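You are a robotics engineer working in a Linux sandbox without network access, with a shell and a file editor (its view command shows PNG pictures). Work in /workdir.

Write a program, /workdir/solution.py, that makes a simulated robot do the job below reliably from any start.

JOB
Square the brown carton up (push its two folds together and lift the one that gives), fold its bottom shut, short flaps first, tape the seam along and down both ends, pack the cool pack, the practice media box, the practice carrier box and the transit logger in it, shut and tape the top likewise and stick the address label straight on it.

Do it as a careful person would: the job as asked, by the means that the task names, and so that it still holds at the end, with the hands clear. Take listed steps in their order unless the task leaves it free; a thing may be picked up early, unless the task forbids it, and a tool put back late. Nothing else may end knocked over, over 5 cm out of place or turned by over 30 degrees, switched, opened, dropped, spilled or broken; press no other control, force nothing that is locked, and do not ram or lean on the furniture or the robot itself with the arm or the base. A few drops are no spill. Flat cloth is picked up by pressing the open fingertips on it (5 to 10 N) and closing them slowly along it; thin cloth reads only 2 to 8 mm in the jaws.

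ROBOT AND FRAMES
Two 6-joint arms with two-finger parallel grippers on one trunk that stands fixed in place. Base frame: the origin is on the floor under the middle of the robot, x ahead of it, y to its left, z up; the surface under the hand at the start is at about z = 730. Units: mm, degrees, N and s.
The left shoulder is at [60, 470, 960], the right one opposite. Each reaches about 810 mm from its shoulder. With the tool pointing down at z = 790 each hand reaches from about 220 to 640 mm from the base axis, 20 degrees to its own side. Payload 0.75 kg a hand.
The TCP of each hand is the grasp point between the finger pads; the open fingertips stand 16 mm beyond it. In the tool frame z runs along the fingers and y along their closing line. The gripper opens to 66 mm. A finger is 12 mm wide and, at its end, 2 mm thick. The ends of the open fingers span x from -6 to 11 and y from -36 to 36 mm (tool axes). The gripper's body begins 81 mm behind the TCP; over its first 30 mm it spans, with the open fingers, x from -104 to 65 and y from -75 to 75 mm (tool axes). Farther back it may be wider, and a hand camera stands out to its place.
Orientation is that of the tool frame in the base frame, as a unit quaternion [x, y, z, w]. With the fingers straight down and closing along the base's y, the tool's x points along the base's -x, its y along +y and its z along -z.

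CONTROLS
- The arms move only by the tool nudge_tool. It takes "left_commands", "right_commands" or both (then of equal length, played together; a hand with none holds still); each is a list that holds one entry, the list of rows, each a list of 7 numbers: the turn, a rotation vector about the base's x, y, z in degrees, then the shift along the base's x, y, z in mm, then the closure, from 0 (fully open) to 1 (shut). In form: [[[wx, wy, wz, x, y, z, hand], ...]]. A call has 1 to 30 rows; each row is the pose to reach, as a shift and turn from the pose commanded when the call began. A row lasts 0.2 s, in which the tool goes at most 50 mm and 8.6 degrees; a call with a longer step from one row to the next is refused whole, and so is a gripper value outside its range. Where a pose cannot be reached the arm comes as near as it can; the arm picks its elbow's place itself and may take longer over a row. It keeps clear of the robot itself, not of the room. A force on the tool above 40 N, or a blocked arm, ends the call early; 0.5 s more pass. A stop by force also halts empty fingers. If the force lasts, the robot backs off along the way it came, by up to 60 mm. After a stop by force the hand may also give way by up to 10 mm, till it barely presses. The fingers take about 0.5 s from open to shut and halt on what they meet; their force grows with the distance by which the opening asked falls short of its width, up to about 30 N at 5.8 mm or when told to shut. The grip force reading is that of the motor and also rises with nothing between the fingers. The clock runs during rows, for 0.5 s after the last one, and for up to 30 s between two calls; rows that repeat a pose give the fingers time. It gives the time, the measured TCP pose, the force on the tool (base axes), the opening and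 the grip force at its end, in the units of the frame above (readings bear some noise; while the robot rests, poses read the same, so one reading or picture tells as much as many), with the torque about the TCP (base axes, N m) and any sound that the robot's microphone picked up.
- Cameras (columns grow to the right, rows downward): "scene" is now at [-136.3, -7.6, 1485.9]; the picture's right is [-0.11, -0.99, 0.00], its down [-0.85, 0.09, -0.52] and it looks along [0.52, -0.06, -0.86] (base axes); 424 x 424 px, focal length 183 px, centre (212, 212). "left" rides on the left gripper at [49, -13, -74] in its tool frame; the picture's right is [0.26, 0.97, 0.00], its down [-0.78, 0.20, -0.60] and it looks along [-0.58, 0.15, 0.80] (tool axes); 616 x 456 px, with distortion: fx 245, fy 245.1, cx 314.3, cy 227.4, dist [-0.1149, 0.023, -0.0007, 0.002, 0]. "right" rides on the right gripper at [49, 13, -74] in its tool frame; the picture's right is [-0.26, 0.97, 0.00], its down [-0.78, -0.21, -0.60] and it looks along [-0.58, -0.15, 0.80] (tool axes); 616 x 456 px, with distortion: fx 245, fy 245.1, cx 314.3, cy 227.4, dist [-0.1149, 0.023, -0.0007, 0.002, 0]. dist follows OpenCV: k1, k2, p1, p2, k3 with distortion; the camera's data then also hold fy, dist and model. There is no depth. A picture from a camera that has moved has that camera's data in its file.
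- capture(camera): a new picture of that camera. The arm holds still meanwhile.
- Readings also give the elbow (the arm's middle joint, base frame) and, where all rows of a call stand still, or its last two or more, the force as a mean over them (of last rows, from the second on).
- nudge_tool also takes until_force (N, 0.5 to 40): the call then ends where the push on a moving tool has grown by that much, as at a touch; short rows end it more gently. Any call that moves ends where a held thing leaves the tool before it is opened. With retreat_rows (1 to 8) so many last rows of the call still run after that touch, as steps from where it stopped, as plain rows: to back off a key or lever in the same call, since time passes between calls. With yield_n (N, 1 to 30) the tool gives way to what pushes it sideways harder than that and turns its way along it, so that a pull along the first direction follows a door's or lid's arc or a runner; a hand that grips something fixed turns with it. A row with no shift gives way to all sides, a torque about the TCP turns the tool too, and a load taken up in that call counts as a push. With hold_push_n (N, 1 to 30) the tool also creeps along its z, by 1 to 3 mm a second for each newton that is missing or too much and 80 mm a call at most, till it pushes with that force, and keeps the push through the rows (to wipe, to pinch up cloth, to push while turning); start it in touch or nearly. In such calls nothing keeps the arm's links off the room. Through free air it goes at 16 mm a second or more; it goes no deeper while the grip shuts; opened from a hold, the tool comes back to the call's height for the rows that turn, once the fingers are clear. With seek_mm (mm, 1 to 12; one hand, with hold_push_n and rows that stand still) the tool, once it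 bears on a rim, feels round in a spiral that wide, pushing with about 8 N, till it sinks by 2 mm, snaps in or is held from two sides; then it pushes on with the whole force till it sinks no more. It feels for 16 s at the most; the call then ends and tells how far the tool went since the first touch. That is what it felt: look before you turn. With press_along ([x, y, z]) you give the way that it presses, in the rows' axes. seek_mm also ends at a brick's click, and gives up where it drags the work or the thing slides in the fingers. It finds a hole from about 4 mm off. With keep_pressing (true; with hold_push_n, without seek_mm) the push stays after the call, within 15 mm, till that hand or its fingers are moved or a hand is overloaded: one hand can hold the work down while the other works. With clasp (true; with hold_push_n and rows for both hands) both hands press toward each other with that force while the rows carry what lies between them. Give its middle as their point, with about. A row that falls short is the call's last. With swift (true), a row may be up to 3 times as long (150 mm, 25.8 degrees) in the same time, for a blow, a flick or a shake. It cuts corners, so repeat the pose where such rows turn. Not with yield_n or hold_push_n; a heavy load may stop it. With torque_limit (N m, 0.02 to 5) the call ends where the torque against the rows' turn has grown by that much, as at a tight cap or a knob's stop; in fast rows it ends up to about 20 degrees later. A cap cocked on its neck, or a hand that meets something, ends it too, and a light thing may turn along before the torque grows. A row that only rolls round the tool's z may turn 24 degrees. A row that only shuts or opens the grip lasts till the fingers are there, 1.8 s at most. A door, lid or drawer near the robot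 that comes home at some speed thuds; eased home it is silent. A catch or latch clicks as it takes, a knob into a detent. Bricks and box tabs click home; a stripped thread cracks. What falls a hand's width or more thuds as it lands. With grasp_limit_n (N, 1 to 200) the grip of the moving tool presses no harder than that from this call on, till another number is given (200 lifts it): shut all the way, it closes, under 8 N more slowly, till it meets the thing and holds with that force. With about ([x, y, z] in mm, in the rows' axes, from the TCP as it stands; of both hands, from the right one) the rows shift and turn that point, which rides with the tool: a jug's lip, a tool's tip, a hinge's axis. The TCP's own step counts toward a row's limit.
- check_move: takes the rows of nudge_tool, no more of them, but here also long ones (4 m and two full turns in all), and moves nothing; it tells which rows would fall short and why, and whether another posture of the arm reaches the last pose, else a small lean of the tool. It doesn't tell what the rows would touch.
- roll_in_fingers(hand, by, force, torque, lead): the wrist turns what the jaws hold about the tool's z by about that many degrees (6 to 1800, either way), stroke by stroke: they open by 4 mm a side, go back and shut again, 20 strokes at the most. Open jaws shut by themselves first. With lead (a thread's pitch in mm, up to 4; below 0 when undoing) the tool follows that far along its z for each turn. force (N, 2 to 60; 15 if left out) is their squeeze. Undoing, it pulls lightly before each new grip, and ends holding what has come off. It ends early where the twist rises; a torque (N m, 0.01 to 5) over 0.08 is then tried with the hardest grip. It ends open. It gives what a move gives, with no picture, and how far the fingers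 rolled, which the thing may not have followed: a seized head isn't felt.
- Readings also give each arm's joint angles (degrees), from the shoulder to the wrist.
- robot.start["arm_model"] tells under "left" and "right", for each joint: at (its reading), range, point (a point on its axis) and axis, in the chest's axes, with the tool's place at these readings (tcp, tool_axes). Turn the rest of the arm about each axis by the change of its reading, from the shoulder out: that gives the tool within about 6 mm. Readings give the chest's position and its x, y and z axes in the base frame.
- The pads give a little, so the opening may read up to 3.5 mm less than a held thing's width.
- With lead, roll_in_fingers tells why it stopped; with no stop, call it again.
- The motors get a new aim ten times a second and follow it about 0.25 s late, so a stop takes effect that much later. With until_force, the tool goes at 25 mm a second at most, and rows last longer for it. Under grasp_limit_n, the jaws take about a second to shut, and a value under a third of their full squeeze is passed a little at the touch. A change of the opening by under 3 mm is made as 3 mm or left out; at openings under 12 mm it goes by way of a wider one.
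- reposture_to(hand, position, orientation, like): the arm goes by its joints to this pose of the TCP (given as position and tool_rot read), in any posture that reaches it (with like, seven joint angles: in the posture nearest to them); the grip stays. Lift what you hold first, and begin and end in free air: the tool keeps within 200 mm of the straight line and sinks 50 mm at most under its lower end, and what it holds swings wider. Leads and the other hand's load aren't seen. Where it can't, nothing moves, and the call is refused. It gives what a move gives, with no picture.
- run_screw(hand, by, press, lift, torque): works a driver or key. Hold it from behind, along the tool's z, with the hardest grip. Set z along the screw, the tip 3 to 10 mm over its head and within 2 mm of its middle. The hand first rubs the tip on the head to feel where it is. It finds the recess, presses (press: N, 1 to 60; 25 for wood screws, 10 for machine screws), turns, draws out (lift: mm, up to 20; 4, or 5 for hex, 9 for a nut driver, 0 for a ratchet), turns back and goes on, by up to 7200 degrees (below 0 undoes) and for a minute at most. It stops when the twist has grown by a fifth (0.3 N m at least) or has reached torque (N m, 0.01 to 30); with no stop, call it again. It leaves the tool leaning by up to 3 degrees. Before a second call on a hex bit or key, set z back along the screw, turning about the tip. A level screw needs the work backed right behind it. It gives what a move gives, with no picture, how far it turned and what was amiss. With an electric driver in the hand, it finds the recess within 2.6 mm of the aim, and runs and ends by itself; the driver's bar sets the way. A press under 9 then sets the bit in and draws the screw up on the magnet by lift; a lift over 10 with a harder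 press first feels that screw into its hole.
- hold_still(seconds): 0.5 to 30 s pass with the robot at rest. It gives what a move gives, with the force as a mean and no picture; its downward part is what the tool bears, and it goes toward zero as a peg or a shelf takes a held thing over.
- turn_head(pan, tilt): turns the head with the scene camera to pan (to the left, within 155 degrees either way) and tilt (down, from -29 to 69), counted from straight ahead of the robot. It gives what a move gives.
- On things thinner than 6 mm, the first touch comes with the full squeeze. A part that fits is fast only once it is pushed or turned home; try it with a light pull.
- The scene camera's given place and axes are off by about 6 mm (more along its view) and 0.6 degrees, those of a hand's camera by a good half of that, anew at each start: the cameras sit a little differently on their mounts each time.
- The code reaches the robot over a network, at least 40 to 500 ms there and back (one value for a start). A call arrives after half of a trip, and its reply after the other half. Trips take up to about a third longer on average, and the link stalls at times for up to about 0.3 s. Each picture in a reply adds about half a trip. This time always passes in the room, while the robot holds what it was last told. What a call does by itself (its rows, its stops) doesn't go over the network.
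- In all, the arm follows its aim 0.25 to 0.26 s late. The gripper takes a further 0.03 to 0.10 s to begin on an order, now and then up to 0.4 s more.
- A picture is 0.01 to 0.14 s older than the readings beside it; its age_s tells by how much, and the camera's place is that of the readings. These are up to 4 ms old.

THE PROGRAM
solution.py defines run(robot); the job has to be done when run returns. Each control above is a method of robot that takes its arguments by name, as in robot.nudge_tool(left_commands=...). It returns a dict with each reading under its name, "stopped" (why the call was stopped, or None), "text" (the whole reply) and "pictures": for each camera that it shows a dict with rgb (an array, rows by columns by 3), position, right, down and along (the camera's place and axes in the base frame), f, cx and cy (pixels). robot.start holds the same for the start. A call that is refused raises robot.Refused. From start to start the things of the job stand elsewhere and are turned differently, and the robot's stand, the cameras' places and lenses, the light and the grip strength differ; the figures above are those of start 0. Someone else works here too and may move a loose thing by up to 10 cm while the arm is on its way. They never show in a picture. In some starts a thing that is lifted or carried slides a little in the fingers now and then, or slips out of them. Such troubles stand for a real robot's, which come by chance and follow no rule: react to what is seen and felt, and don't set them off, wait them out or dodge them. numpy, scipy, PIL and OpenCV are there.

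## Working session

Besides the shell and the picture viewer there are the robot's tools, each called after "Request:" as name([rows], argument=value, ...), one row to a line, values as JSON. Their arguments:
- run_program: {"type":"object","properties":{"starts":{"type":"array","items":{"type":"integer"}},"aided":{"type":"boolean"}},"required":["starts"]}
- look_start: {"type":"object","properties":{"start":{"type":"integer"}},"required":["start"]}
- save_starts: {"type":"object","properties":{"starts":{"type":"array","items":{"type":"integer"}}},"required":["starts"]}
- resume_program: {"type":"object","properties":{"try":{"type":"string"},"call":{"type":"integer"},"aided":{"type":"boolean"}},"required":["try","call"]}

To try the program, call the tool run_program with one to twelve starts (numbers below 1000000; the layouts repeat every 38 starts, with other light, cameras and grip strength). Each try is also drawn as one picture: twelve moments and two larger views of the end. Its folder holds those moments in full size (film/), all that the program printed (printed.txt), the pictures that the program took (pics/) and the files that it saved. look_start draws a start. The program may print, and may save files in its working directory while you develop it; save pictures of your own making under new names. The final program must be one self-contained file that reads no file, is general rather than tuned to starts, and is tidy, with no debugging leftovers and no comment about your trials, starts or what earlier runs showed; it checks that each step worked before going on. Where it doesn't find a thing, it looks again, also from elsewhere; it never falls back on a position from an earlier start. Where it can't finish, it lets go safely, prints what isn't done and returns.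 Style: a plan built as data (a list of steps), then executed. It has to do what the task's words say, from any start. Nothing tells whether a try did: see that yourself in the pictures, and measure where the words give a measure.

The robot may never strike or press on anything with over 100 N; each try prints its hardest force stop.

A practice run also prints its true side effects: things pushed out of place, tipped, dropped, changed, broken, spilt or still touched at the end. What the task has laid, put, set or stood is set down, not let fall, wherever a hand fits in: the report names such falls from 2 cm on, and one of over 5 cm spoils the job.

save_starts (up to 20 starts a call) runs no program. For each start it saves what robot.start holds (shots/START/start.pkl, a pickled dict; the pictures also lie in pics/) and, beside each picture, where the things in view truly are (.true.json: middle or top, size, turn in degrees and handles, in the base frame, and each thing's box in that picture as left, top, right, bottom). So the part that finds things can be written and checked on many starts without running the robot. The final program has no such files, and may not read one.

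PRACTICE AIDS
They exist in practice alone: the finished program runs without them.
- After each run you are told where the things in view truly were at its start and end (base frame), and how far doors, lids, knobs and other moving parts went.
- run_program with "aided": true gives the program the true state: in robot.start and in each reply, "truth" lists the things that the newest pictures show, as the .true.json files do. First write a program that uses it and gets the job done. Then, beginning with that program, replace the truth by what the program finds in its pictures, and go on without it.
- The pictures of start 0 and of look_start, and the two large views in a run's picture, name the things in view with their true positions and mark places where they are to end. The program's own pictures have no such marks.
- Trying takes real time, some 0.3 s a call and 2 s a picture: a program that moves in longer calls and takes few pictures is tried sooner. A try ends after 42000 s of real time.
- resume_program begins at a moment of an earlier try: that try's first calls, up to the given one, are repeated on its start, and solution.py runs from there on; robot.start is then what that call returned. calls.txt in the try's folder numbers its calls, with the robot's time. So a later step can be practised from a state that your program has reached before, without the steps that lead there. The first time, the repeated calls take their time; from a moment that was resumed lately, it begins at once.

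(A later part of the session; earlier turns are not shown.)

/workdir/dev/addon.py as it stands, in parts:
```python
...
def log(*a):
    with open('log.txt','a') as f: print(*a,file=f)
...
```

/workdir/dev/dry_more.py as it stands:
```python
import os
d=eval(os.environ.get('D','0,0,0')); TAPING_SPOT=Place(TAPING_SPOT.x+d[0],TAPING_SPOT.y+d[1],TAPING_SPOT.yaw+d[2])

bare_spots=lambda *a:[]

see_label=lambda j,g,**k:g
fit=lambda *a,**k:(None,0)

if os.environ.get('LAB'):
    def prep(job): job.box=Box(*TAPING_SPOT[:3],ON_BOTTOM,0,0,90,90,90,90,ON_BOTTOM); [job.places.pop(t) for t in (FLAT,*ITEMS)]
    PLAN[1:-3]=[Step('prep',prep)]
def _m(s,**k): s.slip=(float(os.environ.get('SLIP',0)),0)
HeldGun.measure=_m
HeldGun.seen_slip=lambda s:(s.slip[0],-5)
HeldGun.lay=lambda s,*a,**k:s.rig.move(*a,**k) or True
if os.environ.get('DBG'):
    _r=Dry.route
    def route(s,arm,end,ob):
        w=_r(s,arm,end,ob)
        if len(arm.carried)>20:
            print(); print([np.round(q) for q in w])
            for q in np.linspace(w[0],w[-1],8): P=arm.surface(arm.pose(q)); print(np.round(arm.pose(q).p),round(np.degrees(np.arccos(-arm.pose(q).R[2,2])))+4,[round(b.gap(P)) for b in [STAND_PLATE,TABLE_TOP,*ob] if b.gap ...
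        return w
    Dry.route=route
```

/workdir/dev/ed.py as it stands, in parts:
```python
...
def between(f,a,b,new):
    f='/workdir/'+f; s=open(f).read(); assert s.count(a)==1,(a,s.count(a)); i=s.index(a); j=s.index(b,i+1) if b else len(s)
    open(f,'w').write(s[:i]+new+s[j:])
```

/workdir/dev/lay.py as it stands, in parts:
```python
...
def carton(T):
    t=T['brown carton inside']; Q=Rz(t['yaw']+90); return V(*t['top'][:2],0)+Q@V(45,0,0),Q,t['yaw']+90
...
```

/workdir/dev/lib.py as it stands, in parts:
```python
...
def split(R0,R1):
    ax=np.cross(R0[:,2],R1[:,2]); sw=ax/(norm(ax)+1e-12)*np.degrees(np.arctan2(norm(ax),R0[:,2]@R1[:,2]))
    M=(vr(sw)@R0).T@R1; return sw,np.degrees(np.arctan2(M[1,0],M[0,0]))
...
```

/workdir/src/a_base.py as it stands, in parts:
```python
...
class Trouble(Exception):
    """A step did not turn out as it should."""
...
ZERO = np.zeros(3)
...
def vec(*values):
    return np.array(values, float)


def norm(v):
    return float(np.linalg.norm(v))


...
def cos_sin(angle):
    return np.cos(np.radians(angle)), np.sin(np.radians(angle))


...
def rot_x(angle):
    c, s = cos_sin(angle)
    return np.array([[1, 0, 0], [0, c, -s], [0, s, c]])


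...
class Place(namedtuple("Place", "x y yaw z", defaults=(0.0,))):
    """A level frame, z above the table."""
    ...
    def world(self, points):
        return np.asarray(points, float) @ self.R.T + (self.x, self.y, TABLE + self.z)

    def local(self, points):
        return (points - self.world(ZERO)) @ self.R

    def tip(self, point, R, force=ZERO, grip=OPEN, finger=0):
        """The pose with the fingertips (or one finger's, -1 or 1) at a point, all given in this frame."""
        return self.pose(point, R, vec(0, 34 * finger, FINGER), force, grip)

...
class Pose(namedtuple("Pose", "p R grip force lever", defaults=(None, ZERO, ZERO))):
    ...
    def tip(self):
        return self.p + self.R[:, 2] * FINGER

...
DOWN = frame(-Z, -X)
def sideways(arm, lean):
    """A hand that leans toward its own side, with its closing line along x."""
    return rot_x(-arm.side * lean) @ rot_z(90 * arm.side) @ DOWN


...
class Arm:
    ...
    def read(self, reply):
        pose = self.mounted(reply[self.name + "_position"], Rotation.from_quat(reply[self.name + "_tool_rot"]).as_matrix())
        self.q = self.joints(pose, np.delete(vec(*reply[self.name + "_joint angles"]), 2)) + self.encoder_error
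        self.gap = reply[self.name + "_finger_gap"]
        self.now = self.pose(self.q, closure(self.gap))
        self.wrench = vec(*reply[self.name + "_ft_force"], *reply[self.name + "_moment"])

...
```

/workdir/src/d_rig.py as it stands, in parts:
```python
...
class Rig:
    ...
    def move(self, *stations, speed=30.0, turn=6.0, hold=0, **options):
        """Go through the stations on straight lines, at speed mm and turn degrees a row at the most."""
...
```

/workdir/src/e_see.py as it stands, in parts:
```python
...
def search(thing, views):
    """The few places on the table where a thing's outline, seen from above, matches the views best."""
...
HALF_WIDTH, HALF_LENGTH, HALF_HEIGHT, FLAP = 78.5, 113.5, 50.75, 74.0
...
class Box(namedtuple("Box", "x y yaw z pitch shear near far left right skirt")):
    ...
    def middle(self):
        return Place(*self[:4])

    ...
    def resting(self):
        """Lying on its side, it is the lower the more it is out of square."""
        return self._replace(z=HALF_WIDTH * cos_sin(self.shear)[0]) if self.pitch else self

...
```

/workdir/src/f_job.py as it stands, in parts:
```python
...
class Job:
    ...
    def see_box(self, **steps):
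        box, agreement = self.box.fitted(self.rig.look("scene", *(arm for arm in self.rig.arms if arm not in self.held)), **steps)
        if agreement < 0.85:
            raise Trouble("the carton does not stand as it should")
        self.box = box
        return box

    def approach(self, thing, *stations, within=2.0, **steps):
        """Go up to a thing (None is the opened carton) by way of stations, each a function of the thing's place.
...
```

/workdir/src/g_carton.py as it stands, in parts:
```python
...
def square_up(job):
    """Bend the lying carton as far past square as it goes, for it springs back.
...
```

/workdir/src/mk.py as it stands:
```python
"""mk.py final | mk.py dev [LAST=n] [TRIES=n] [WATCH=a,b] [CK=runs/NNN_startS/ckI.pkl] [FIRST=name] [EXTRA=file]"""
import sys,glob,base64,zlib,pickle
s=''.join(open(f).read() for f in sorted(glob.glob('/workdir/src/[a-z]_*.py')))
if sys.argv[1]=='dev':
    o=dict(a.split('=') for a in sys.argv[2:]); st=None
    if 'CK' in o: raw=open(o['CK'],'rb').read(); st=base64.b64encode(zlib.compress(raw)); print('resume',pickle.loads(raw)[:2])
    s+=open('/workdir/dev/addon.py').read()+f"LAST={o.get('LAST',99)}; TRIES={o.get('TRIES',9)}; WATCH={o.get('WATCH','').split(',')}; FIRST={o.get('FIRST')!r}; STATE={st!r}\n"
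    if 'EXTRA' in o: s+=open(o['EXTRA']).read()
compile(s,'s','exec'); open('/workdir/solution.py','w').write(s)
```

```bash
cd /workdir && awk '/^def square_up/,/^# ----/' runs/099_start4/solution.py; grep -n -A12 "^== 2" runs/099_start4/log.txt | cut -c1-220 | tail -7;  grep -n -A12 "^== 2" runs/099_start15/log.txt | cut -c1-220 | tail -7; sed -n 175,282p src/a_base.py
```

```text
def square_up(job):
    """Bend the lying carton as far past square as it goes, for it springs back.

    The right hand pushes its upper corner with one finger. The other one bears on its top once the left hand has to make way.
    """
    rig, (left, right) = job.rig, job.rig.arms

    def base(box):
        return Place(*box.middle.world(-Y * HALF_WIDTH * cos_sin(box.shear)[1])[:2], box.yaw)

    def pin(box, off=ZERO, press=0.0):
        return {left: base(box).tip(Y * 128 + off, sideways(left, 30), -press * vec(0, 0.2, 1))}

    def corner(box, angle, off=ZERO, force=ZERO):
        c, s = cos_sin(angle)
        return {right: base(box).tip(vec(0, -105 - 146 * c, max(150 * s - 12, 5)) + off, rot_x(21) @ DOWN, force, finger=-1)}

    def hands(out, up):
        return lambda box: {**pin(box, (0, out / 3, up + 22)), **corner(box, box.shear + 90, (0, -out, up))}

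    if job.attempt and abs(job.see_box(shear=8).shear) < 20:
        return
    box = job.approach(None, hands(40, 50), hands(18, 0), shear=8)
    rig.move(pin(box, press=5), speed=6)
    rig.move(*(corner(box, angle, force=Y) for angle in np.linspace(box.shear + 90, 86, 6)), speed=9)
    for depth in range(8, 25, 4):
        rig.move(corner(box, 86, -Z * depth, Y), speed=3)
        lag = right.now.p[2] - right.goal.p[2]
        if lag > 3.5:
            break
    rig.move(*(pin(box, off) for off in ((0, 12, 8), (0, 70, 80), (0, 180, 200))), speed=20)
    felt = Z * (lag - depth)
    rig.move(*(corner(box, angle, felt, (0, 1, -np.clip((138 - angle) / 6, 0, 8))) for angle in np.linspace(88, 139, 8)), speed=8)
    rig.move(corner(box, 125, felt + Z * 8), corner(box, 95, felt + (0, -15, 25)), corner(box, 90, felt + (0, -80, 40)), speed=12)
    job.box = box._replace(**Place(*base(box).world(Y * -15)[:2], box.yaw)._asdict(), shear=-12).resting()
    if abs(job.see_box(shear=6).shear) > 25:
        raise Trouble("the carton sprang back out of square")


# ---------------------------------------------------------------- carrying the carton between the hands
88-122 162 m square_up:1265 l[385 101 2]e[1 4 2]F[-16 18 24] r[402 -244 75]e[0 1 0]  T[398 -96 3 34] p-0 r0 s-66 
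89-124 166 m square_up:1266 l[387 101 1]e[2 3 1]F[-12 15 25] r[400 -113 166]e[8 1 17]  T[398 -26 3 81] p-0 r1 s-5 
90-126 168 m square_up:1268 l[387 101 1]e[2 3 1]F[-11 15 22] r[399 -104 168]e[8 10 27]F[3 0 29]  T[398 -21 3 81] p-0 r1 s-1 
91-128 172 m square_up:1272 l[379 278 201]e[1 1 1] r[399 -103 169]e[7 11 27]F[1 1 28]  T[398 -21 3 79] p-0 r0 s-2 
92-130 178 m square_up:1274 l[379 278 202]e[1 1 2] r[386 9 120]e[-1 3 3]  T[392 -10 -1 49] p0 r0 s-52 
93-132 183 m square_up:1275 l[379 278 202]e[1 1 2] r[392 -183 208]e[-2 0 0]  T[392 -9 -1 49] p0 r0 s-52 
94-  box [388 -8 -1 51] s-50 [0 0 0 0] 0.98 T[392 -9 -1 49] p0 r0 s-52 
88-122 156 m square_up:1265 l[392 128 1]e[-2 2 1] r[388 -221 78]e[1 0 0]  T[396 -70 1 34] p0 r0 s-66 
89-124 162 m square_up:1266 l[393 127 1]e[0 2 1] r[398 -84 166]e[9 2 16]  T[404 2 1 80] p0 r1 s-3 
90-126 163 m square_up:1268 l[393 127 1]e[0 2 1] r[398 -77 167]e[9 9 25]F[4 2 25]  T[404 6 1 81] p-0 r1 s-0 
91-128 167 m square_up:1272 l[397 306 201]e[1 0 1] r[398 -76 167]e[9 10 25]F[4 2 24]  T[404 6 1 79] p-0 r0 s-1 
92-130 172 m square_up:1274 l[397 306 201]e[0 0 1] r[392 38 124]e[1 3 9]  T[402 64 0 57] p-0 r-0 s45 
93-132 177 m square_up:1275 l[397 306 201]e[0 0 1] r[387 -154 207]e[0 2 0]  T[398 -1 -1 77] p-0 r-0 s-12 
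94-  box [396 -4 -1 76] s-14 [0 0 0 0] 0.98 T[398 -1 -1 77] p-0 r-0 s-12 
    """Kinematics, calibration and servo model of one arm. Its joint angles and poses are the true ones."""

    def __init__(self, name):
        self.name = name
        self.side = 1 if name == "left" else -1
        self.shoulder = self.given_shoulder = vec(60, 470 * self.side, 960)
        self.tilt = np.eye(3)
        self.encoder_error = np.zeros(6)
        self.slack = np.zeros(6)
        self.bias = np.zeros(6)
        self.load, self.carried = NO_LOAD  # weight and where it acts, and points on the carried thing, in tool axes
        self.q = self.now = self.gap = self.wrench = None  # as measured
        self.goal = self.goal_q = None  # as wanted
        self.drive = self.aim = None  # as told to the motors, without and with the allowance for friction
        self.doubt = 1.0  # how far the aim is in doubt, from 0 to 1

    def chain(self, q):
        """The TCP's position and axes, and each joint's axis and a point on it."""
        s = -self.side
        waist = self.tilt @ rot_z(s * q[0])
        forearm = waist @ rot_y(q[1] + q[2])
        rolled = forearm @ rot_z(s * q[3])
        R = rolled @ rot_y(q[4]) @ rot_z(s * q[5])
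        elbow = self.shoulder + (waist @ rot_y(q[1] + ELBOW_KINK))[:, 2] * UPPER_ARM
        wrist = elbow + forearm[:, 2] * FOREARM
        axes = np.array([s * Z, waist[:, 1], waist[:, 1], s * forearm[:, 2], rolled[:, 1], s * R[:, 2]])
        return wrist + R[:, 2] * HAND, R, axes, np.array([self.shoulder, self.shoulder, elbow, elbow, wrist, wrist])

    def pose(self, q, grip=None):
        return Pose(*self.chain(q)[:2], grip)

    def joints(self, pose, near=None):
        """Joint angles for a pose: the wrist bent its usual way, or whichever way lies nearer to near."""
        s = -self.side
        wrist = (pose.p - pose.R[:, 2] * HAND - self.shoulder) @ self.tilt
        waist = bearing(wrist[1], wrist[0])
        cosine = (wrist @ wrist - UPPER_ARM ** 2 - FOREARM ** 2) / (2 * UPPER_ARM * FOREARM)
        elbow = np.degrees(np.arccos(np.clip(cosine, -1, 0.985)))
        c, n = cos_sin(elbow)
        lean = bearing(np.hypot(*wrist[:2]), wrist[2]) - bearing(FOREARM * n, UPPER_ARM + FOREARM * c)
        M = (self.tilt @ rot_z(waist) @ rot_y(lean + elbow)).T @ pose.R
        bend = np.degrees(np.arccos(np.clip(M[2, 2], -1, 1)))
        ways = [vec(s * waist, lean - ELBOW_KINK, elbow + ELBOW_KINK, s * bearing(w * M[1, 2], w * M[0, 2]),
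                    w * bend, s * bearing(w * M[2, 1], -w * M[2, 0])) for w in (1, -1)]
        return ways[0] if near is None else min(ways, key=lambda q: abs(q - near).sum())

    def margin(self, q):
        """Degrees to the nearest joint limit, or to a stretched arm."""
        read = q - self.encoder_error
        return min((read - JOINT_RANGE[:, 0]).min(), (JOINT_RANGE[:, 1] - read).min(), q[2] - ELBOW_KINK - 16)

    def give(self, q, force=ZERO, lever=ZERO):
        """How far the motors' aims must lie beyond q to bear the arm and its load and to exert the force."""
        p, R, axes, pivots = self.chain(q)
        shoulder, elbow, wrist = pivots[::2]

        def torque(point, push):
            return (np.cross(point - pivots, push) * axes).sum(1) / 1000

        masses = ((1, 0.79, shoulder + 0.74 * (elbow - shoulder)), (3, 0.73, elbow + 0.62 * (wrist - elbow)),
                  (5, 0.91, wrist + R @ vec(-16, 0, 93)))
        weight = sum(torque(point, Z * 9.81 * mass) * (np.arange(6) <= joint) for joint, mass, point in masses)
        effort = torque(p + R @ lever, force) + torque(p + R @ self.load[1], Z * self.load[0])
        return JOINT_SAG * weight + np.degrees(effort / JOINT_STIFFNESS)

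    def mounted(self, p, R):
        """A pose as the robot gives it, moved along with the error of the arm's mount."""
        return Pose(self.shoulder + self.tilt @ (p - self.given_shoulder), self.tilt @ R)

    def read(self, reply):
        pose = self.mounted(reply[self.name + "_position"], Rotation.from_quat(reply[self.name + "_tool_rot"]).as_matrix())
        self.q = self.joints(pose, np.delete(vec(*reply[self.name + "_joint angles"]), 2)) + self.encoder_error
        self.gap = reply[self.name + "_finger_gap"]
        self.now = self.pose(self.q, closure(self.gap))
        self.wrench = vec(*reply[self.name + "_ft_force"], *reply[self.name + "_moment"])

    def find_aim(self):
        """Work out the motors' present aims from the torque that they make."""
        p, _, axes, pivots = self.chain(self.q - self.encoder_error)
        torque = ((np.cross(p - pivots, self.wrench[:3]) / 1000 + self.wrench[3:]) * axes).sum(1)
        unloaded = self.give(self.q, -Z * self.load[0], self.load[1])
        self.aim = self.q - self.encoder_error + unloaded - np.degrees(torque / JOINT_STIFFNESS)
        self.doubt = 0.9

    def refine_aim(self):
        """After a long move through free air, what the arm has missed tells where its aim truly is."""
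        self.aim = self.aim + self.doubt * np.clip(self.q - self.goal_q - self.bias, -2, 2)
        self.doubt = max(self.doubt / (1 + self.doubt), 0.1)

    def start_afresh(self, grip):
        self.goal, self.goal_q = self.now.gripping(grip), self.q
        self.drive = self.q - self.encoder_error + self.give(self.q)

    def command(self, q, pose):
        """The motors' aims and the closure that bring the arm to q and have it do what the pose says."""
        drive = q - self.encoder_error + self.give(q, pose.force, pose.lever)
        self.slack = np.clip(self.slack + (drive - self.drive) / 0.15, -1, 1)
        self.drive, self.goal, self.goal_q = drive, pose, q
        return np.clip(drive + self.slack * JOINT_FRICTION + self.bias, *JOINT_RANGE.T), pose.grip

    def miss(self):
        """How far the fingertips and the carried thing are from where they should be."""
        points = np.vstack([corners((0, -35, FINGER), (0, 35, FINGER)), self.carried])
        return np.linalg.norm(points @ (self.now.R - self.goal.R).T + self.now.p - self.goal.p, axis=1).max()

    def surface(self, pose):
        """Points on the hand and on what it carries."""
        return np.vstack([hand_points(pose.grip or OPEN), self.carried]) @ pose.R.T + pose.p
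```

```bash
cd /workdir && cat > dev/mf.py <<'E'
import sys,re,glob,collections,numpy as np
D=collections.defaultdict(list)
for pat in sys.argv[1:]:
  for f in glob.glob(f'/workdir/runs/{pat}*/log.txt'):
    best={}
    for l in open(f):
        m=re.match(r'\d+ \d+ \w (\w+):(\d+) l(.*?) r(\[.*)',l)
        if not m: continue
        for s,t in (('l',m.group(3)),('r',m.group(4))):
            k=re.search(r'F\[([^]]*)\]',t)
            if k:
                v=np.linalg.norm([float(x) for x in k.group(1).split()]); key=(m.group(1),s)
                best[key]=max(best.get(key,0),v)
    for k,v in best.items(): D[k].append(int(v))
for k,v in D.items():
    if max(v)>26: print(k,sorted(v,reverse=True))
E
python3 dev/mf.py 099 100; grep -h "STOP" runs/099*/log.txt runs/100*/log.txt | cut -c1-90 | sed 's/STOP [0-9]* stopped in row [0-9]*//' | sort | uniq -c; grep "buckle\|open_up" runs/100_start16/log.txt | cut -c1-200 | head -14
```

```text
('slide_flat', 'r') [34, 31, 31, 30, 30, 30, 27, 26, 26, 25, 25, 24, 22]
('buckle', 'l') [30, 30, 29, 29, 28, 28, 27, 27, 26, 26, 26, 25, 25, 24, 24, 23, 22]
('buckle', 'r') [28, 25, 25, 24, 23, 22]
('square_up', 'l') [38, 38, 38, 37, 36, 36, 36, 35, 34, 31, 29, 28, 27, 27, 26]
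('square_up', 'r') [34, 30, 29, 28, 28, 27, 27, 27, 25, 23, 22]
('tape_seam', 'l') [28, 26, 25, 25, 25, 24, 24, 24, 24, 24]
('take_gun', 'l') [28, 26, 26, 25, 25, 25, 25, 24, 24, 24]
('land', 'l') [35, 28, 28, 27, 26, 23, 23, 22, 22]
('run_the_gun', 'l') [37, 28, 27, 27, 26, 26, 25, 25, 25, 23]
('roll', 'l') [38, 29, 29, 28, 27, 26, 26, 25, 24, 23]
('down_the_end', 'l') [33, 28, 28, 27, 27, 26, 26, 25, 24, 24]
('cut', 'l') [29, 27, 26, 25, 25, 24, 24]
('withdraw', 'l') [27, 27, 26, 26, 23, 22]
      7    (left hand): the force on the tool passed its limit at 40 N (t
      1    (left hand): the force on the tool passed its limit at 40 N (th
      2    (left hand): the force on the tool passed its limit at 41 N (t
      1    (left hand): the force on the tool passed its limit at 42 N (t
      1    (left hand): the force on the tool passed its limit at 53 N (t
      1    (left hand): the held thing left the tool; the commanded pose 
      1    (left hand): the held thing left the tool; the commanded pose i
      3    (right hand): the force on the tool passed its limit at 40 N 
     12    (right hand): the force on the tool passed its limit at 40 N (
      1    (right hand): the force on the tool passed its limit at 44 N (
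59 84 t buckle:1197 l[0 127 82]e[0 1 -3] r[-1 -282 85]e[-1 -2 0]  
63 87 m buckle:1197 l[0 127 22]e[0 1 0] r[0 -282 21]e[0 -2 -1]  
66 87 s buckle:1197 l[0 125 22]e[0 1 0] r[2 -283 21]e[0 -2 -1]  
67 90 m buckle:1200 l[-1 128 3]e[-1 2 3]F[-7 8 26] r[0 -283 3]e[0 -3 6]F[-8 -6 23]  
68 90 m buckle:1204 l[-1 129 3]e[-1 1 0] r[-1 -283 5]e[-1 0 -1]  
69 94 m buckle:1210 l[-1 129 3]e[-1 1 0]F[-8 14 16] r[2 -260 4]e[2 0 2]  
70 97 m buckle:1213 l[-1 129 4]e[-1 1 0]F[-8 13 18] r[1 -259 22]e[1 1 0]  
71 98 m buckle:1215 l[-1 129 4]e[-1 0 1]F[-6 18 13] r[2 -259 23]e[2 1 0]  
72 102 m buckle:1216 l[-1 128 4]e[-1 0 1] r[1 -241 76]e[1 10 3]  
73 103 m open_up:1236 l[393 86 4]e[-1 1 1] r[394 -277 93]e[2 -5 0]  
74 108 m open_up:1237 l[394 86 4]e[0 1 1] r[393 -259 105]e[1 0 -1]  
75 110 m open_up:1238 l[393 102 42]e[-2 1 -1] r[392 -306 121]e[0 -2 0]  
```

```bash
cd /workdir && cat > tmp/e1.py <<'E'
exec(open('dev/ed.py').read())
between('src/g_carton.py','def square_up(job):','# ---------------------------------------------------------------- carrying the carton','''def square_up(job):
    """Bend the lying carton as far past square as it goes, for it springs back.

    The right hand pushes its upper corner against the left hand at its lower one. Before that has to make way,
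    the right hand bears down, so that the table holds the carton.
    """
    rig, (left, right) = job.rig, job.rig.arms

    def base(box):
        return Place(*box.middle.world(-Y * HALF_WIDTH * cos_sin(box.shear)[1])[:2], box.yaw)

    def pin(box, off=ZERO, press=0.0):
        return {left: base(box).tip(vec(0, 127, 4) + off, sideways(left, 37), -press * vec(0, 0.2, 1))}

    def corner(box, angle, off=ZERO, force=ZERO):
        c, s = cos_sin(angle)
        return {right: base(box).tip(vec(0, -105 - 146 * c, 150 * s - 12) + off, rot_x(21) @ DOWN, force, finger=-1)}

    def squat(box):
        return max(box.shear + 85, 29.5)

    def hands(out, up):
        return lambda box: {**pin(box, (0, out / 3, up + 20)), **corner(box, squat(box), (0, -out, up))}

    if job.attempt and abs(job.see_box(shear=8).shear) < 20:
        return
    if abs(base(job.box).y - job.flat_spot.y) > 110:
        raise Trouble("the carton has slid too near the other things")
    box = job.approach(None, hands(40, 50), hands(21, 0), shear=8)
    rig.move(pin(box, press=3.5), speed=5)
    rig.move(*(corner(box, angle, force=Y) for angle in np.linspace(squat(box), 89, 6)), speed=9)
    off = ZERO
    for _ in range(7):
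        span = base(box).local(left.now.tip)[1] - base(box).local(right.now.tip)[1]
        lack = vec(0, span - 196, 26 - (right.now.p[2] - right.goal.p[2]))
        if lack.max() < 4:
            break
        off = off + np.clip(lack, 0, 10) * (0, 0.8, -1)
        rig.move(corner(box, 89, off, Y), speed=4)
    height = right.now.p[2]
    rig.move(*(pin(box, way) for way in ((0, 12, 8), (0, 70, 80), (0, 180, 200))), speed=20)
    if right.now.p[2] < height - 8:
        rig.move(corner(box, 75, (0, -10, 20)), corner(box, 90, (0, -80, 60)), speed=12)
        job.box = box._replace(**Place(*base(box).world(Y * 30)[:2], box.yaw)._asdict(), shear=-55).resting()
        raise Trouble("the carton slid out from under the finger")
    rig.move(*(corner(box, angle, off * np.interp(angle, (115, 138), (1, 0)) + Z * np.interp(angle, (115, 138), (0, 12)), Y)
               for angle in np.linspace(96, 138, 7)), speed=8)
    rig.move(corner(box, 125, Z * 26), corner(box, 95, (0, -15, 44)), corner(box, 90, (0, -80, 60)), speed=12)
    job.box = box._replace(**Place(*base(box).world(Y * -15)[:2], box.yaw)._asdict(), shear=-12).resting()
    if abs(job.see_box(shear=6).shear) > 25:
        raise Trouble("the carton sprang back out of square")


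''')
E
cat dev/ed.py; python3 tmp/e1.py; grep -n "carrying the carton" src/g_carton.py; sed -n 1,140p src/f_job.py
```

```text
def sub(f,*pairs):
    f='/workdir/'+f; s=open(f).read()
    for a,b in zip(pairs[::2],pairs[1::2]):
        assert s.count(a)==1,(f,a,s.count(a)); s=s.replace(a,b)
    open(f,'w').write(s)
def between(f,a,b,new):
    f='/workdir/'+f; s=open(f).read(); assert s.count(a)==1,(a,s.count(a)); i=s.index(a); j=s.index(b,i+1) if b else len(s)
    open(f,'w').write(s[:i]+new+s[j:])
157:# ---------------------------------------------------------------- carrying the carton between the hands


# ---------------------------------------------------------------- what is known, and keeping it up to date

LEAFLET_ZONE = Block(ROOM, (665, -420, 0), (999, 330, 275))
CALIBRATION_POSTURES = (((55, 10, 60, 5, 80, 45), (50, -10, 60, -20, 85, 95)),
                        ((50, -10, 125, -40, 45, -20), (60, -5, 140, -95, 70, 45)),
                        ((35, 5, 70, 0, 65, -10), (55, 0, 130, -65, 60, 60)),
                        ((15, -20, 125, 45, 35, -10), (40, 15, 70, -20, 45, 55)),
                        ((-10, -20, 110, 70, 80, 15), (10, -15, 80, 0, 70, 25)),
                        ((-5, 5, 60, 55, 105, 20), (10, -25, 120, 55, 70, 20)))
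LOOKOUTS = {"left": (((330, 380, 1080), (430, 280, 740)), ((400, 290, 1100), (470, 110, 740)), ((380, 520, 1060), (400, 450, 740))),
            "right": (((330, -470, 1080), (420, -440, 760)), ((400, -380, 1100), (450, -260, 740)), ((360, -620, 1060), (380, -580, 780)))}


class Job:
    """The robot, and where the things are."""

    def __init__(self, robot):
        self.rig = Rig(robot)
        self.places = {}
        self.box = None
        self.held = {}  # for each arm that holds something, how to put it down again
        self.moved_aside = set()
        self.attempt = 0
        self.heap = 0  # how much higher than planned things may lie in the carton
        self.flat_spot = self.folding_spot = self.table_edge = None

    def obstacles(self, but=None):
        blocks = [block for thing, place in self.places.items() if thing is not but for block in thing.blocks(place)]
        return [LEAFLET_ZONE, *blocks] + ([self.box.block()] if self.box else [])

    def travel(self, station, **pace):
        self.rig.travel(station, self.obstacles(), **pace)

    def park(self, *arms, lookout=0):
        poses = {arm: camera_at(arm, *np.array(LOOKOUTS[arm.name][lookout]), Y * arm.side) for arm in arms}
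        self.travel({arm: pose.gripping(SHUT if arm in self.held else OPEN) for arm, pose in poses.items()})

    def find(self, thing, *arms, retreat=()):
        """Look for a thing from where the hands are and, if need be, from elsewhere."""
        for lookout in (None, 1, 2, 0):
            if lookout == 1:
                self.rig.move(*retreat, speed=20)
            if lookout is not None:
                self.park(*arms, lookout=lookout)
            place = locate(thing, self.rig.look("scene", *arms), self.places.get(thing))
            if place:
                turns = round((place.yaw - self.places.get(thing, place).yaw) / 180)
                self.places[thing] = place._replace(yaw=place.yaw - 180 * turns)
                return self.places[thing]
        raise Trouble(f"the {thing.name} is not to be seen")

    def see_box(self, **steps):
        box, agreement = self.box.fitted(self.rig.look("scene", *(arm for arm in self.rig.arms if arm not in self.held)), **steps)
        if agreement < 0.85:
            raise Trouble("the carton does not stand as it should")
        self.box = box
        return box

    def approach(self, thing, *stations, within=2.0, **steps):
        """Go up to a thing (None is the opened carton) by way of stations, each a function of the thing's place.

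        The thing is looked at from each station. If it has been moved, the hands go back and begin anew.
        """
        for _ in range(5):
            trail = []
            for station in stations:
                before = self.places[thing] if thing else self.box
                poses = station(before)
                if trail:
                    self.rig.move(poses, speed=20 if len(trail) == 1 else 10)
                else:
                    self.travel(poses)
                now = self.find(thing, *poses, retreat=trail[::-1]) if thing else self.see_box(**steps)
                there = all(norm(arm.goal.p - pose.p) < 20 for arm, pose in poses.items())
                if not there or Place(*now[:3]).distance(Place(*before[:3])) > (12 if trail else 25):
                    break
                if trail:
                    if any(arm.miss() > 12 for arm in poses):
                        raise Trouble("something is in the hands' way")
                    self.rig.settle(*poses, within=within, tries=2)
                trail.append(poses)
            else:
                return now
            if there:
                self.rig.move(*trail[::-1], speed=20)
        raise Trouble("things keep moving")


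def survey(job):
    rig = job.rig
    views = rig.look(*rig.arms)
    for postures in CALIBRATION_POSTURES:
        rig.travel({arm: arm.pose(vec(*q), OPEN) for arm, q in zip(rig.arms, postures)}, [])
        views += rig.look(*rig.arms)
    half_view = bearing(200, rig.robot.start["pictures"]["scene"]["f"])
    rig.read(rig.robot.turn_head(pan=-5, tilt=float(71 - half_view)))  # the lens resolves best near its edge
    job.park(*rig.arms)
    views += rig.look("scene", *rig.arms)
    if calibrate(list(rig.cameras.values()), views) > 0.6:
        raise Trouble("the cameras do not agree")
    for arm in rig.arms:
        arm.read(rig.reply)
        arm.start_afresh(OPEN)
    for view in views[-3:]:
        view.camera.white = table_colour(view)
    for thing, arm in [(FLAT, rig.left), (GUN, rig.right), (LABEL, rig.right), *((item, rig.left) for item in ITEMS)]:
        job.places[thing] = locate(thing, [view for view in views[-3:] if view.camera.arm in (arm, None)]) or job.find(thing, arm)
    choose_spots(job)


def choose_spots(job):
    roll = job.places[GUN].world((124, 27, 0))
    job.flat_spot = Place(390, max(roll[1] + 363, -45), 0)
    job.folding_spot = Place(365, max(job.flat_spot.y - 25, -40), 3)
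    job.table_edge = max(job.places[item].y + item.width / 2 for item in ITEMS) + 35


# ---------------------------------------------------------------- handling the things to pack

Grasp = namedtuple("Grasp", "turn lean offset")  # about the vertical, about the closing line, and along the item


def hand_on(item, place, grasp, roll=0.0):
    R = rot_y(roll) @ rot_x(-grasp.lean) @ rot_z(-90) @ DOWN
    point = (0, grasp.offset, min(max(item.height, 22), 32))
    return place._replace(yaw=place.yaw + grasp.turn).pose(point, R, grip=closure(item.width + 14))


def easiest(job, item, choices):
    """Of pairs of place and grasp, the one that leaves the left hand most room: that room, the pair, the hand's pose."""
    arm, blocks, rated = job.rig.left, job.obstacles(but=item), []
    for (place, grasp), roll in itertools.product(choices, (0, 12, -12)):
        pose = hand_on(item, place, grasp, roll)
        points = hand_points(pose.grip) @ pose.R.T + pose.p
        reach = min(min(arm.margin(q), q[4] - 14) for q in (arm.joints(pose), arm.joints(pose.shifted(Z * 75)))) - 3
        room = min(8, reach, STAND_PLATE.gap(points) - 28, *(block.gap(points) + 3 for block in blocks))
        rated.append((room - 0.3 * abs(roll) - 0.05 * abs(grasp.lean) + 0.01 * reach, room, place, grasp, pose))
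    return max(rated, key=lambda entry: entry[0])[1:]
```

```bash
cd /workdir && cat src/i_label.py; grep -A40 "^== 18" runs/100_start11/log.txt | cut -c1-230 | head -42
```

```text
# ---------------------------------------------------------------- the label

LABEL_SPOT = vec(-25, 0, 0)  # on the carton's top
PINCH = vec(-46, 22, 0)  # where the fingertips hold the label
HANG = vec(36, -48, 74)  # where they are, from there, when the drooping label's lowest corner touches down
FEEDER_TOP = 76


def pinching(label, heading, back=0.0, up=0.0, grip=SHUT, pitch=55):
    """The right hand at the label's corner, one finger above it and one below."""
    return label.tip(PINCH + Z * up - rot_z(heading) @ X * back, frame(rot_z(heading) @ rot_y(pitch) @ X, -X), grip=grip)


def pressing(arm, label, x=110, z=70, force=0.0):
    return {arm: label.tip((x, 0, z), rot_z(-115) @ sideways(arm, 52), -Z * force, SHUT)}


def label_spot(box):
    return Place(*box.lid.world(LABEL_SPOT)[:2], box.yaw + 90, box.lid.z)


def see_label(job, guess):
    """The label's place on the carton."""
    def model(*place):
        top = job.box.lid.world(rectangle(-HALF_WIDTH, HALF_WIDTH, -HALF_LENGTH, HALF_LENGTH, 0))
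        return [Part("brown", 1, np.vstack([top, Place(*place).world(rectangle(-57, 57, -38, 38, 0))]), 1),
                LABEL.model(*raised(Place(*place), -FEEDER_TOP))[0]]

    views = job.rig.look("scene", job.rig.left)
    for _ in range(2):
        guess, agreement = fit(model, guess, (8, 8, 5, 0), views, pull=4)
    if agreement < 0.6:
        raise Trouble("the address label is not on the carton")
    return Place(*guess)


def take_label(job):
    rig, arm = job.rig, job.rig.right

    def heading(place):
        def room(angle):
            points = arm.surface(pinching(raised(place, FEEDER_TOP), angle, 40))
            return min(STAND_PLATE.gap(points), 32)

        return max((-85, -95, -105, -115), key=room)

    def hand(place, back, up, grip=closure(31), pitch=55):
        return {arm: pinching(raised(place, FEEDER_TOP), heading(place), back, up, grip, pitch)}

    place = job.approach(LABEL, lambda place: hand(place, -10, 115, OPEN, 62))
    rig.move(hand(place, 38, 45), hand(place, 38, 0), speed=14)
    rig.settle(arm)
    rig.move(hand(place, 0, 0), speed=5)
    rig.settle(arm)
    rig.move(hand(place, 0, 3, SHUT), hold=5)
    rig.move(hand(place, 0, 125, SHUT), speed=7)
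    if fit(LABEL.model, place[:3], (3, 3, 3), rig.look("scene", arm), pull=40)[1] > LABEL.likeness:
        raise Trouble("the address label has stayed on its feeder")
    job.held[arm] = LABEL, place, heading(place)
    arm.carried = corners((0, -55, -80), (85, 25, 0)) @ place.R.T @ arm.goal.R + Z * FINGER


def stick_label(job):
    """The right hand lays the label down; the left one holds it there while the right one lets go."""
    rig, (left, right) = job.rig, job.rig.arms

    def laying(up, back=0.0, grip=SHUT):
        return {right: pinching(aim, heading, back, up, grip)}

    def hanging(share, up=6.0):
        return {right: pinching(aim, heading, up=up).shifted(aim.R @ (HANG * (share ** 2, share ** 2, share)))}

    if right not in job.held:
        take_label(job)
    heading = job.held[right][2]
    for _ in range(3):
        aim = spot = label_spot(job.see_box())
        job.travel({**hanging(1, 45), **pressing(left, spot)}, speed=20, turn=4)
        if label_spot(job.box.fitted(rig.look("scene", left))[0]).distance(spot) < 40:
            break
        job.park(left, right)
    rig.move(hanging(1, 22), speed=8)
    rig.settle(right)
    rig.move(*map(hanging, np.linspace(1, 0, 9)), speed=4)
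    for _ in range(2):
        askew = see_label(job, spot).yaw - spot.yaw
        if abs(askew) < 2:
            break
        aim = aim._replace(yaw=aim.yaw - askew)
        rig.move(hanging(0.1), hanging(0), speed=4, turn=2)
    rig.move(pressing(left, spot, 25, 25), speed=15)
    rig.move(pressing(left, spot, 25, -2, 9), speed=5, hold=3)
    del job.held[right]
    right.load, right.carried = NO_LOAD
    rig.move(laying(12, 0, 0.75), hold=2)
    rig.move(laying(16, 45, 0.75), speed=4)
    rig.move({**laying(90, 60, 0.75), **pressing(left, spot)}, speed=12)
    job.park(right)
    see_label(job, label_spot(job.see_box()))


def smooth_label(job):
    """Press the label on all over."""
    rig, (left, right) = job.rig, job.rig.arms

    def hand(label, x, z, force=0.0):
        return {right: label.tip((x, 0, z), rot_z(-90) @ sideways(right, 20), -Z * force, closure(44))}

    box = job.approach(None, lambda box: {**pressing(left, label_spot(box)), **hand(label_spot(box), -90, 50)})
    label = see_label(job, label_spot(box))
    for x in (42, 14, -14, -42):
        rig.move(hand(label, x, 15), speed=20)
        rig.move(hand(label, x, -2, 8), speed=7, hold=2)
        rig.move(hand(label, x, 18), speed=10)
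    rig.move(hand(label, -90, 50), speed=15)
    spot = label_spot(job.see_box())
    if abs(see_label(job, spot).yaw - spot.yaw) > 8:
        raise Trouble("the address label sits askew")
== 18 stick the address label on call 693 clock 1100 22:44:40
694 1105 t take_label:1805 l[0 183 53]e[1 0 -4] r[-171 -320 88]e[1 1 0]  
  find address label [381 -486 0] T[382 -486 0 76 0]
697 1109 m take_label:1806 l[0 183 53]e[1 0 -4] r[-166 -276 -28]e[-3 0 0]g31  
700 1112 s take_label:1807 l[0 183 53]e[1 0 -4] r[-161 -275 -25]e[2 0 2]g31  
701 1114 m take_label:1808 l[0 183 53]e[1 0 -4] r[-168 -313 -25]e[2 0 2]g31  
703 1116 s take_label:1809 l[0 183 53]e[1 0 -4] r[-170 -313 -28]e[0 0 -1]g31  
704 1118 m take_label:1810 l[0 183 53]e[0 0 -4] r[-172 -315 -22]e[-2 -3 2]g0  
705 1122 m take_label:1811 l[0 183 53]e[0 0 -4] r[-169 -313 98]e[1 -1 0]g0  
  box [410 -121 16 52] s0 [90 90 90 90] 0.99 T[410 -118 16 52] p-90 r-0 s0 bt90 ft90 lt90
711 1132 t stick_label:1833 l[-25 109 70]e[0 -1 -2]g0 r[4 -7 123]e[3 3 2]g0  
  box [401 -91 15 52] s0 [90 90 90 90] 0.67 T[410 -118 16 52] p-90 r-0 s0 bt90 ft90 lt90
714 1134 m stick_label:1837 l[-25 109 70]e[0 -1 -2]g0 r[1 -9 97]e[0 1 -1]g0  T[410 -118 16 52] p-90 r-0 s0 bt90 ft90 lt90 held[406 -88 112 179 55]
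715 1134 s stick_label:1838 l[-25 109 70]e[0 -1 -2]g0 r[1 -9 97]e[0 1 -1]g0  
717 1143 m stick_label:1839 l[-25 109 70]e[0 -1 -2]g0 r[-47 -44 8]e[0 2 0]g0  T[410 -121 16 52] p-90 r-0 s0 bt90 ft90 lt90 held[378 -127 107 114 32]
  label [-9 5 0] -18.8
   true [3 8 9] 0.8 33.0
721 1147 m stick_label:1845 l[-25 109 70]e[0 -1 -2]g0 r[-31 -51 8]e[0 -1 0]g0  T[410 -121 16 52] p-90 r-0 s0 bt90 ft90 held[381 -131 127 106 2]
   true [-1 6 1] 20.8 2.0
!! the address label is not on the carton
725 1150 m let_go:1918 l[-24 107 70]e[0 -2 0]g12 r[-30 -51 8]e[0 0 0]g0  
726 1151 m let_go:1919 l[-18 127 90]e[-1 0 -3]g12 r[-44 -58 36]e[0 -1 -1]g0  
727 1154 m let_go:1920 l[-11 151 153]e[-2 0 -4]g12 r[-51 -80 126]e[0 1 0]g0  
728 1160 t let_go:1924 l[85 483 147]e[0 1 -1] r[-154 -324 146]e[0 -2 0]g0  
  box [409 -122 16 52] s3 [90 90 90 90] 0.99 T[410 -121 16 52] p-90 r-0 s0 bt90 ft90 lt89 rt89
  box [409 -123 16 52] s3 [90 90 90 90] 0.99 T[410 -121 16 52] p-90 r-0 s0 bt90 ft90 lt89 rt89
735 1173 t stick_label:1833 l[-24 108 73]e[1 -2 1]g0 r[1 -8 121]e[0 2 0]g0  
  box [401 -96 16 52] s3 [90 90 90 90] 0.65 T[410 -121 16 52] p-90 r-0 s0 bt90 ft90 lt89 rt89
738 1175 m stick_label:1837 l[-24 108 73]e[1 -2 1]g0 r[2 -9 96]e[1 1 -2]g0  T[410 -121 16 52] p-90 r0 s0 bt90 ft90 rt89 held[405 -89 112 177 55]
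742 1178 s stick_label:1838 l[-24 108 73]e[1 -2 1]g0 r[-1 -11 97]e[-2 -1 -1]g0  
744 1186 m stick_label:1839 l[-24 108 73]e[1 -2 1]g0 r[-49 -45 9]e[-2 1 2]g0  T[410 -123 16 52] p-90 r0 s0 bt90 ft90 rt89 held[376 -130 107 112 25]
  label [-7 6 0] -16.0
   true [2 8 7] 1.3 25.0
748 1190 m stick_label:1845 l[-24 108 73]e[1 -2 1]g0 r[-37 -50 9]e[-3 0 1]g0  T[410 -123 16 52] p-90 r0 s0 bt90 ft90 lt89 rt89 held[376 -133 124 106 3]
   true [-1 9 1] 18.3 3.0
!! the address label is not on the carton
752 1193 m let_go:1918 l[-23 108 72]e[1 -1 0]g12 r[-41 -50 10]e[-4 0 1]g0  
753 1194 m let_go:1919 l[-16 127 92]e[0 0 -4]g12 r[-53 -55 38]e[-3 1 1]g0  
754 1196 m let_go:1920 l[-10 151 154]e[0 1 -3]g12 r[-60 -79 127]e[-4 1 0]g0  
755 1203 t let_go:1924 l[82 485 146]e[-1 1 -2] r[-151 -324 147]e[-1 -2 1]g0  
  box [409 -124 16 52] s3 [90 90 90 90] 0.99 T[410 -123 16 52] p-90 r0 s0 bt90 ft90 lt89 rt89
```

```bash
cd /workdir && python3 src/mk.py final && timeout 500 python3 dev/dry.py "[4,9,16]" 2>&1 | grep -i "square\|error\|Trace" | cut -c1-200 | head; python3 src/mk.py dev LAST=2 TRIES=2 WATCH=square_up
```

```text
(no output)
```

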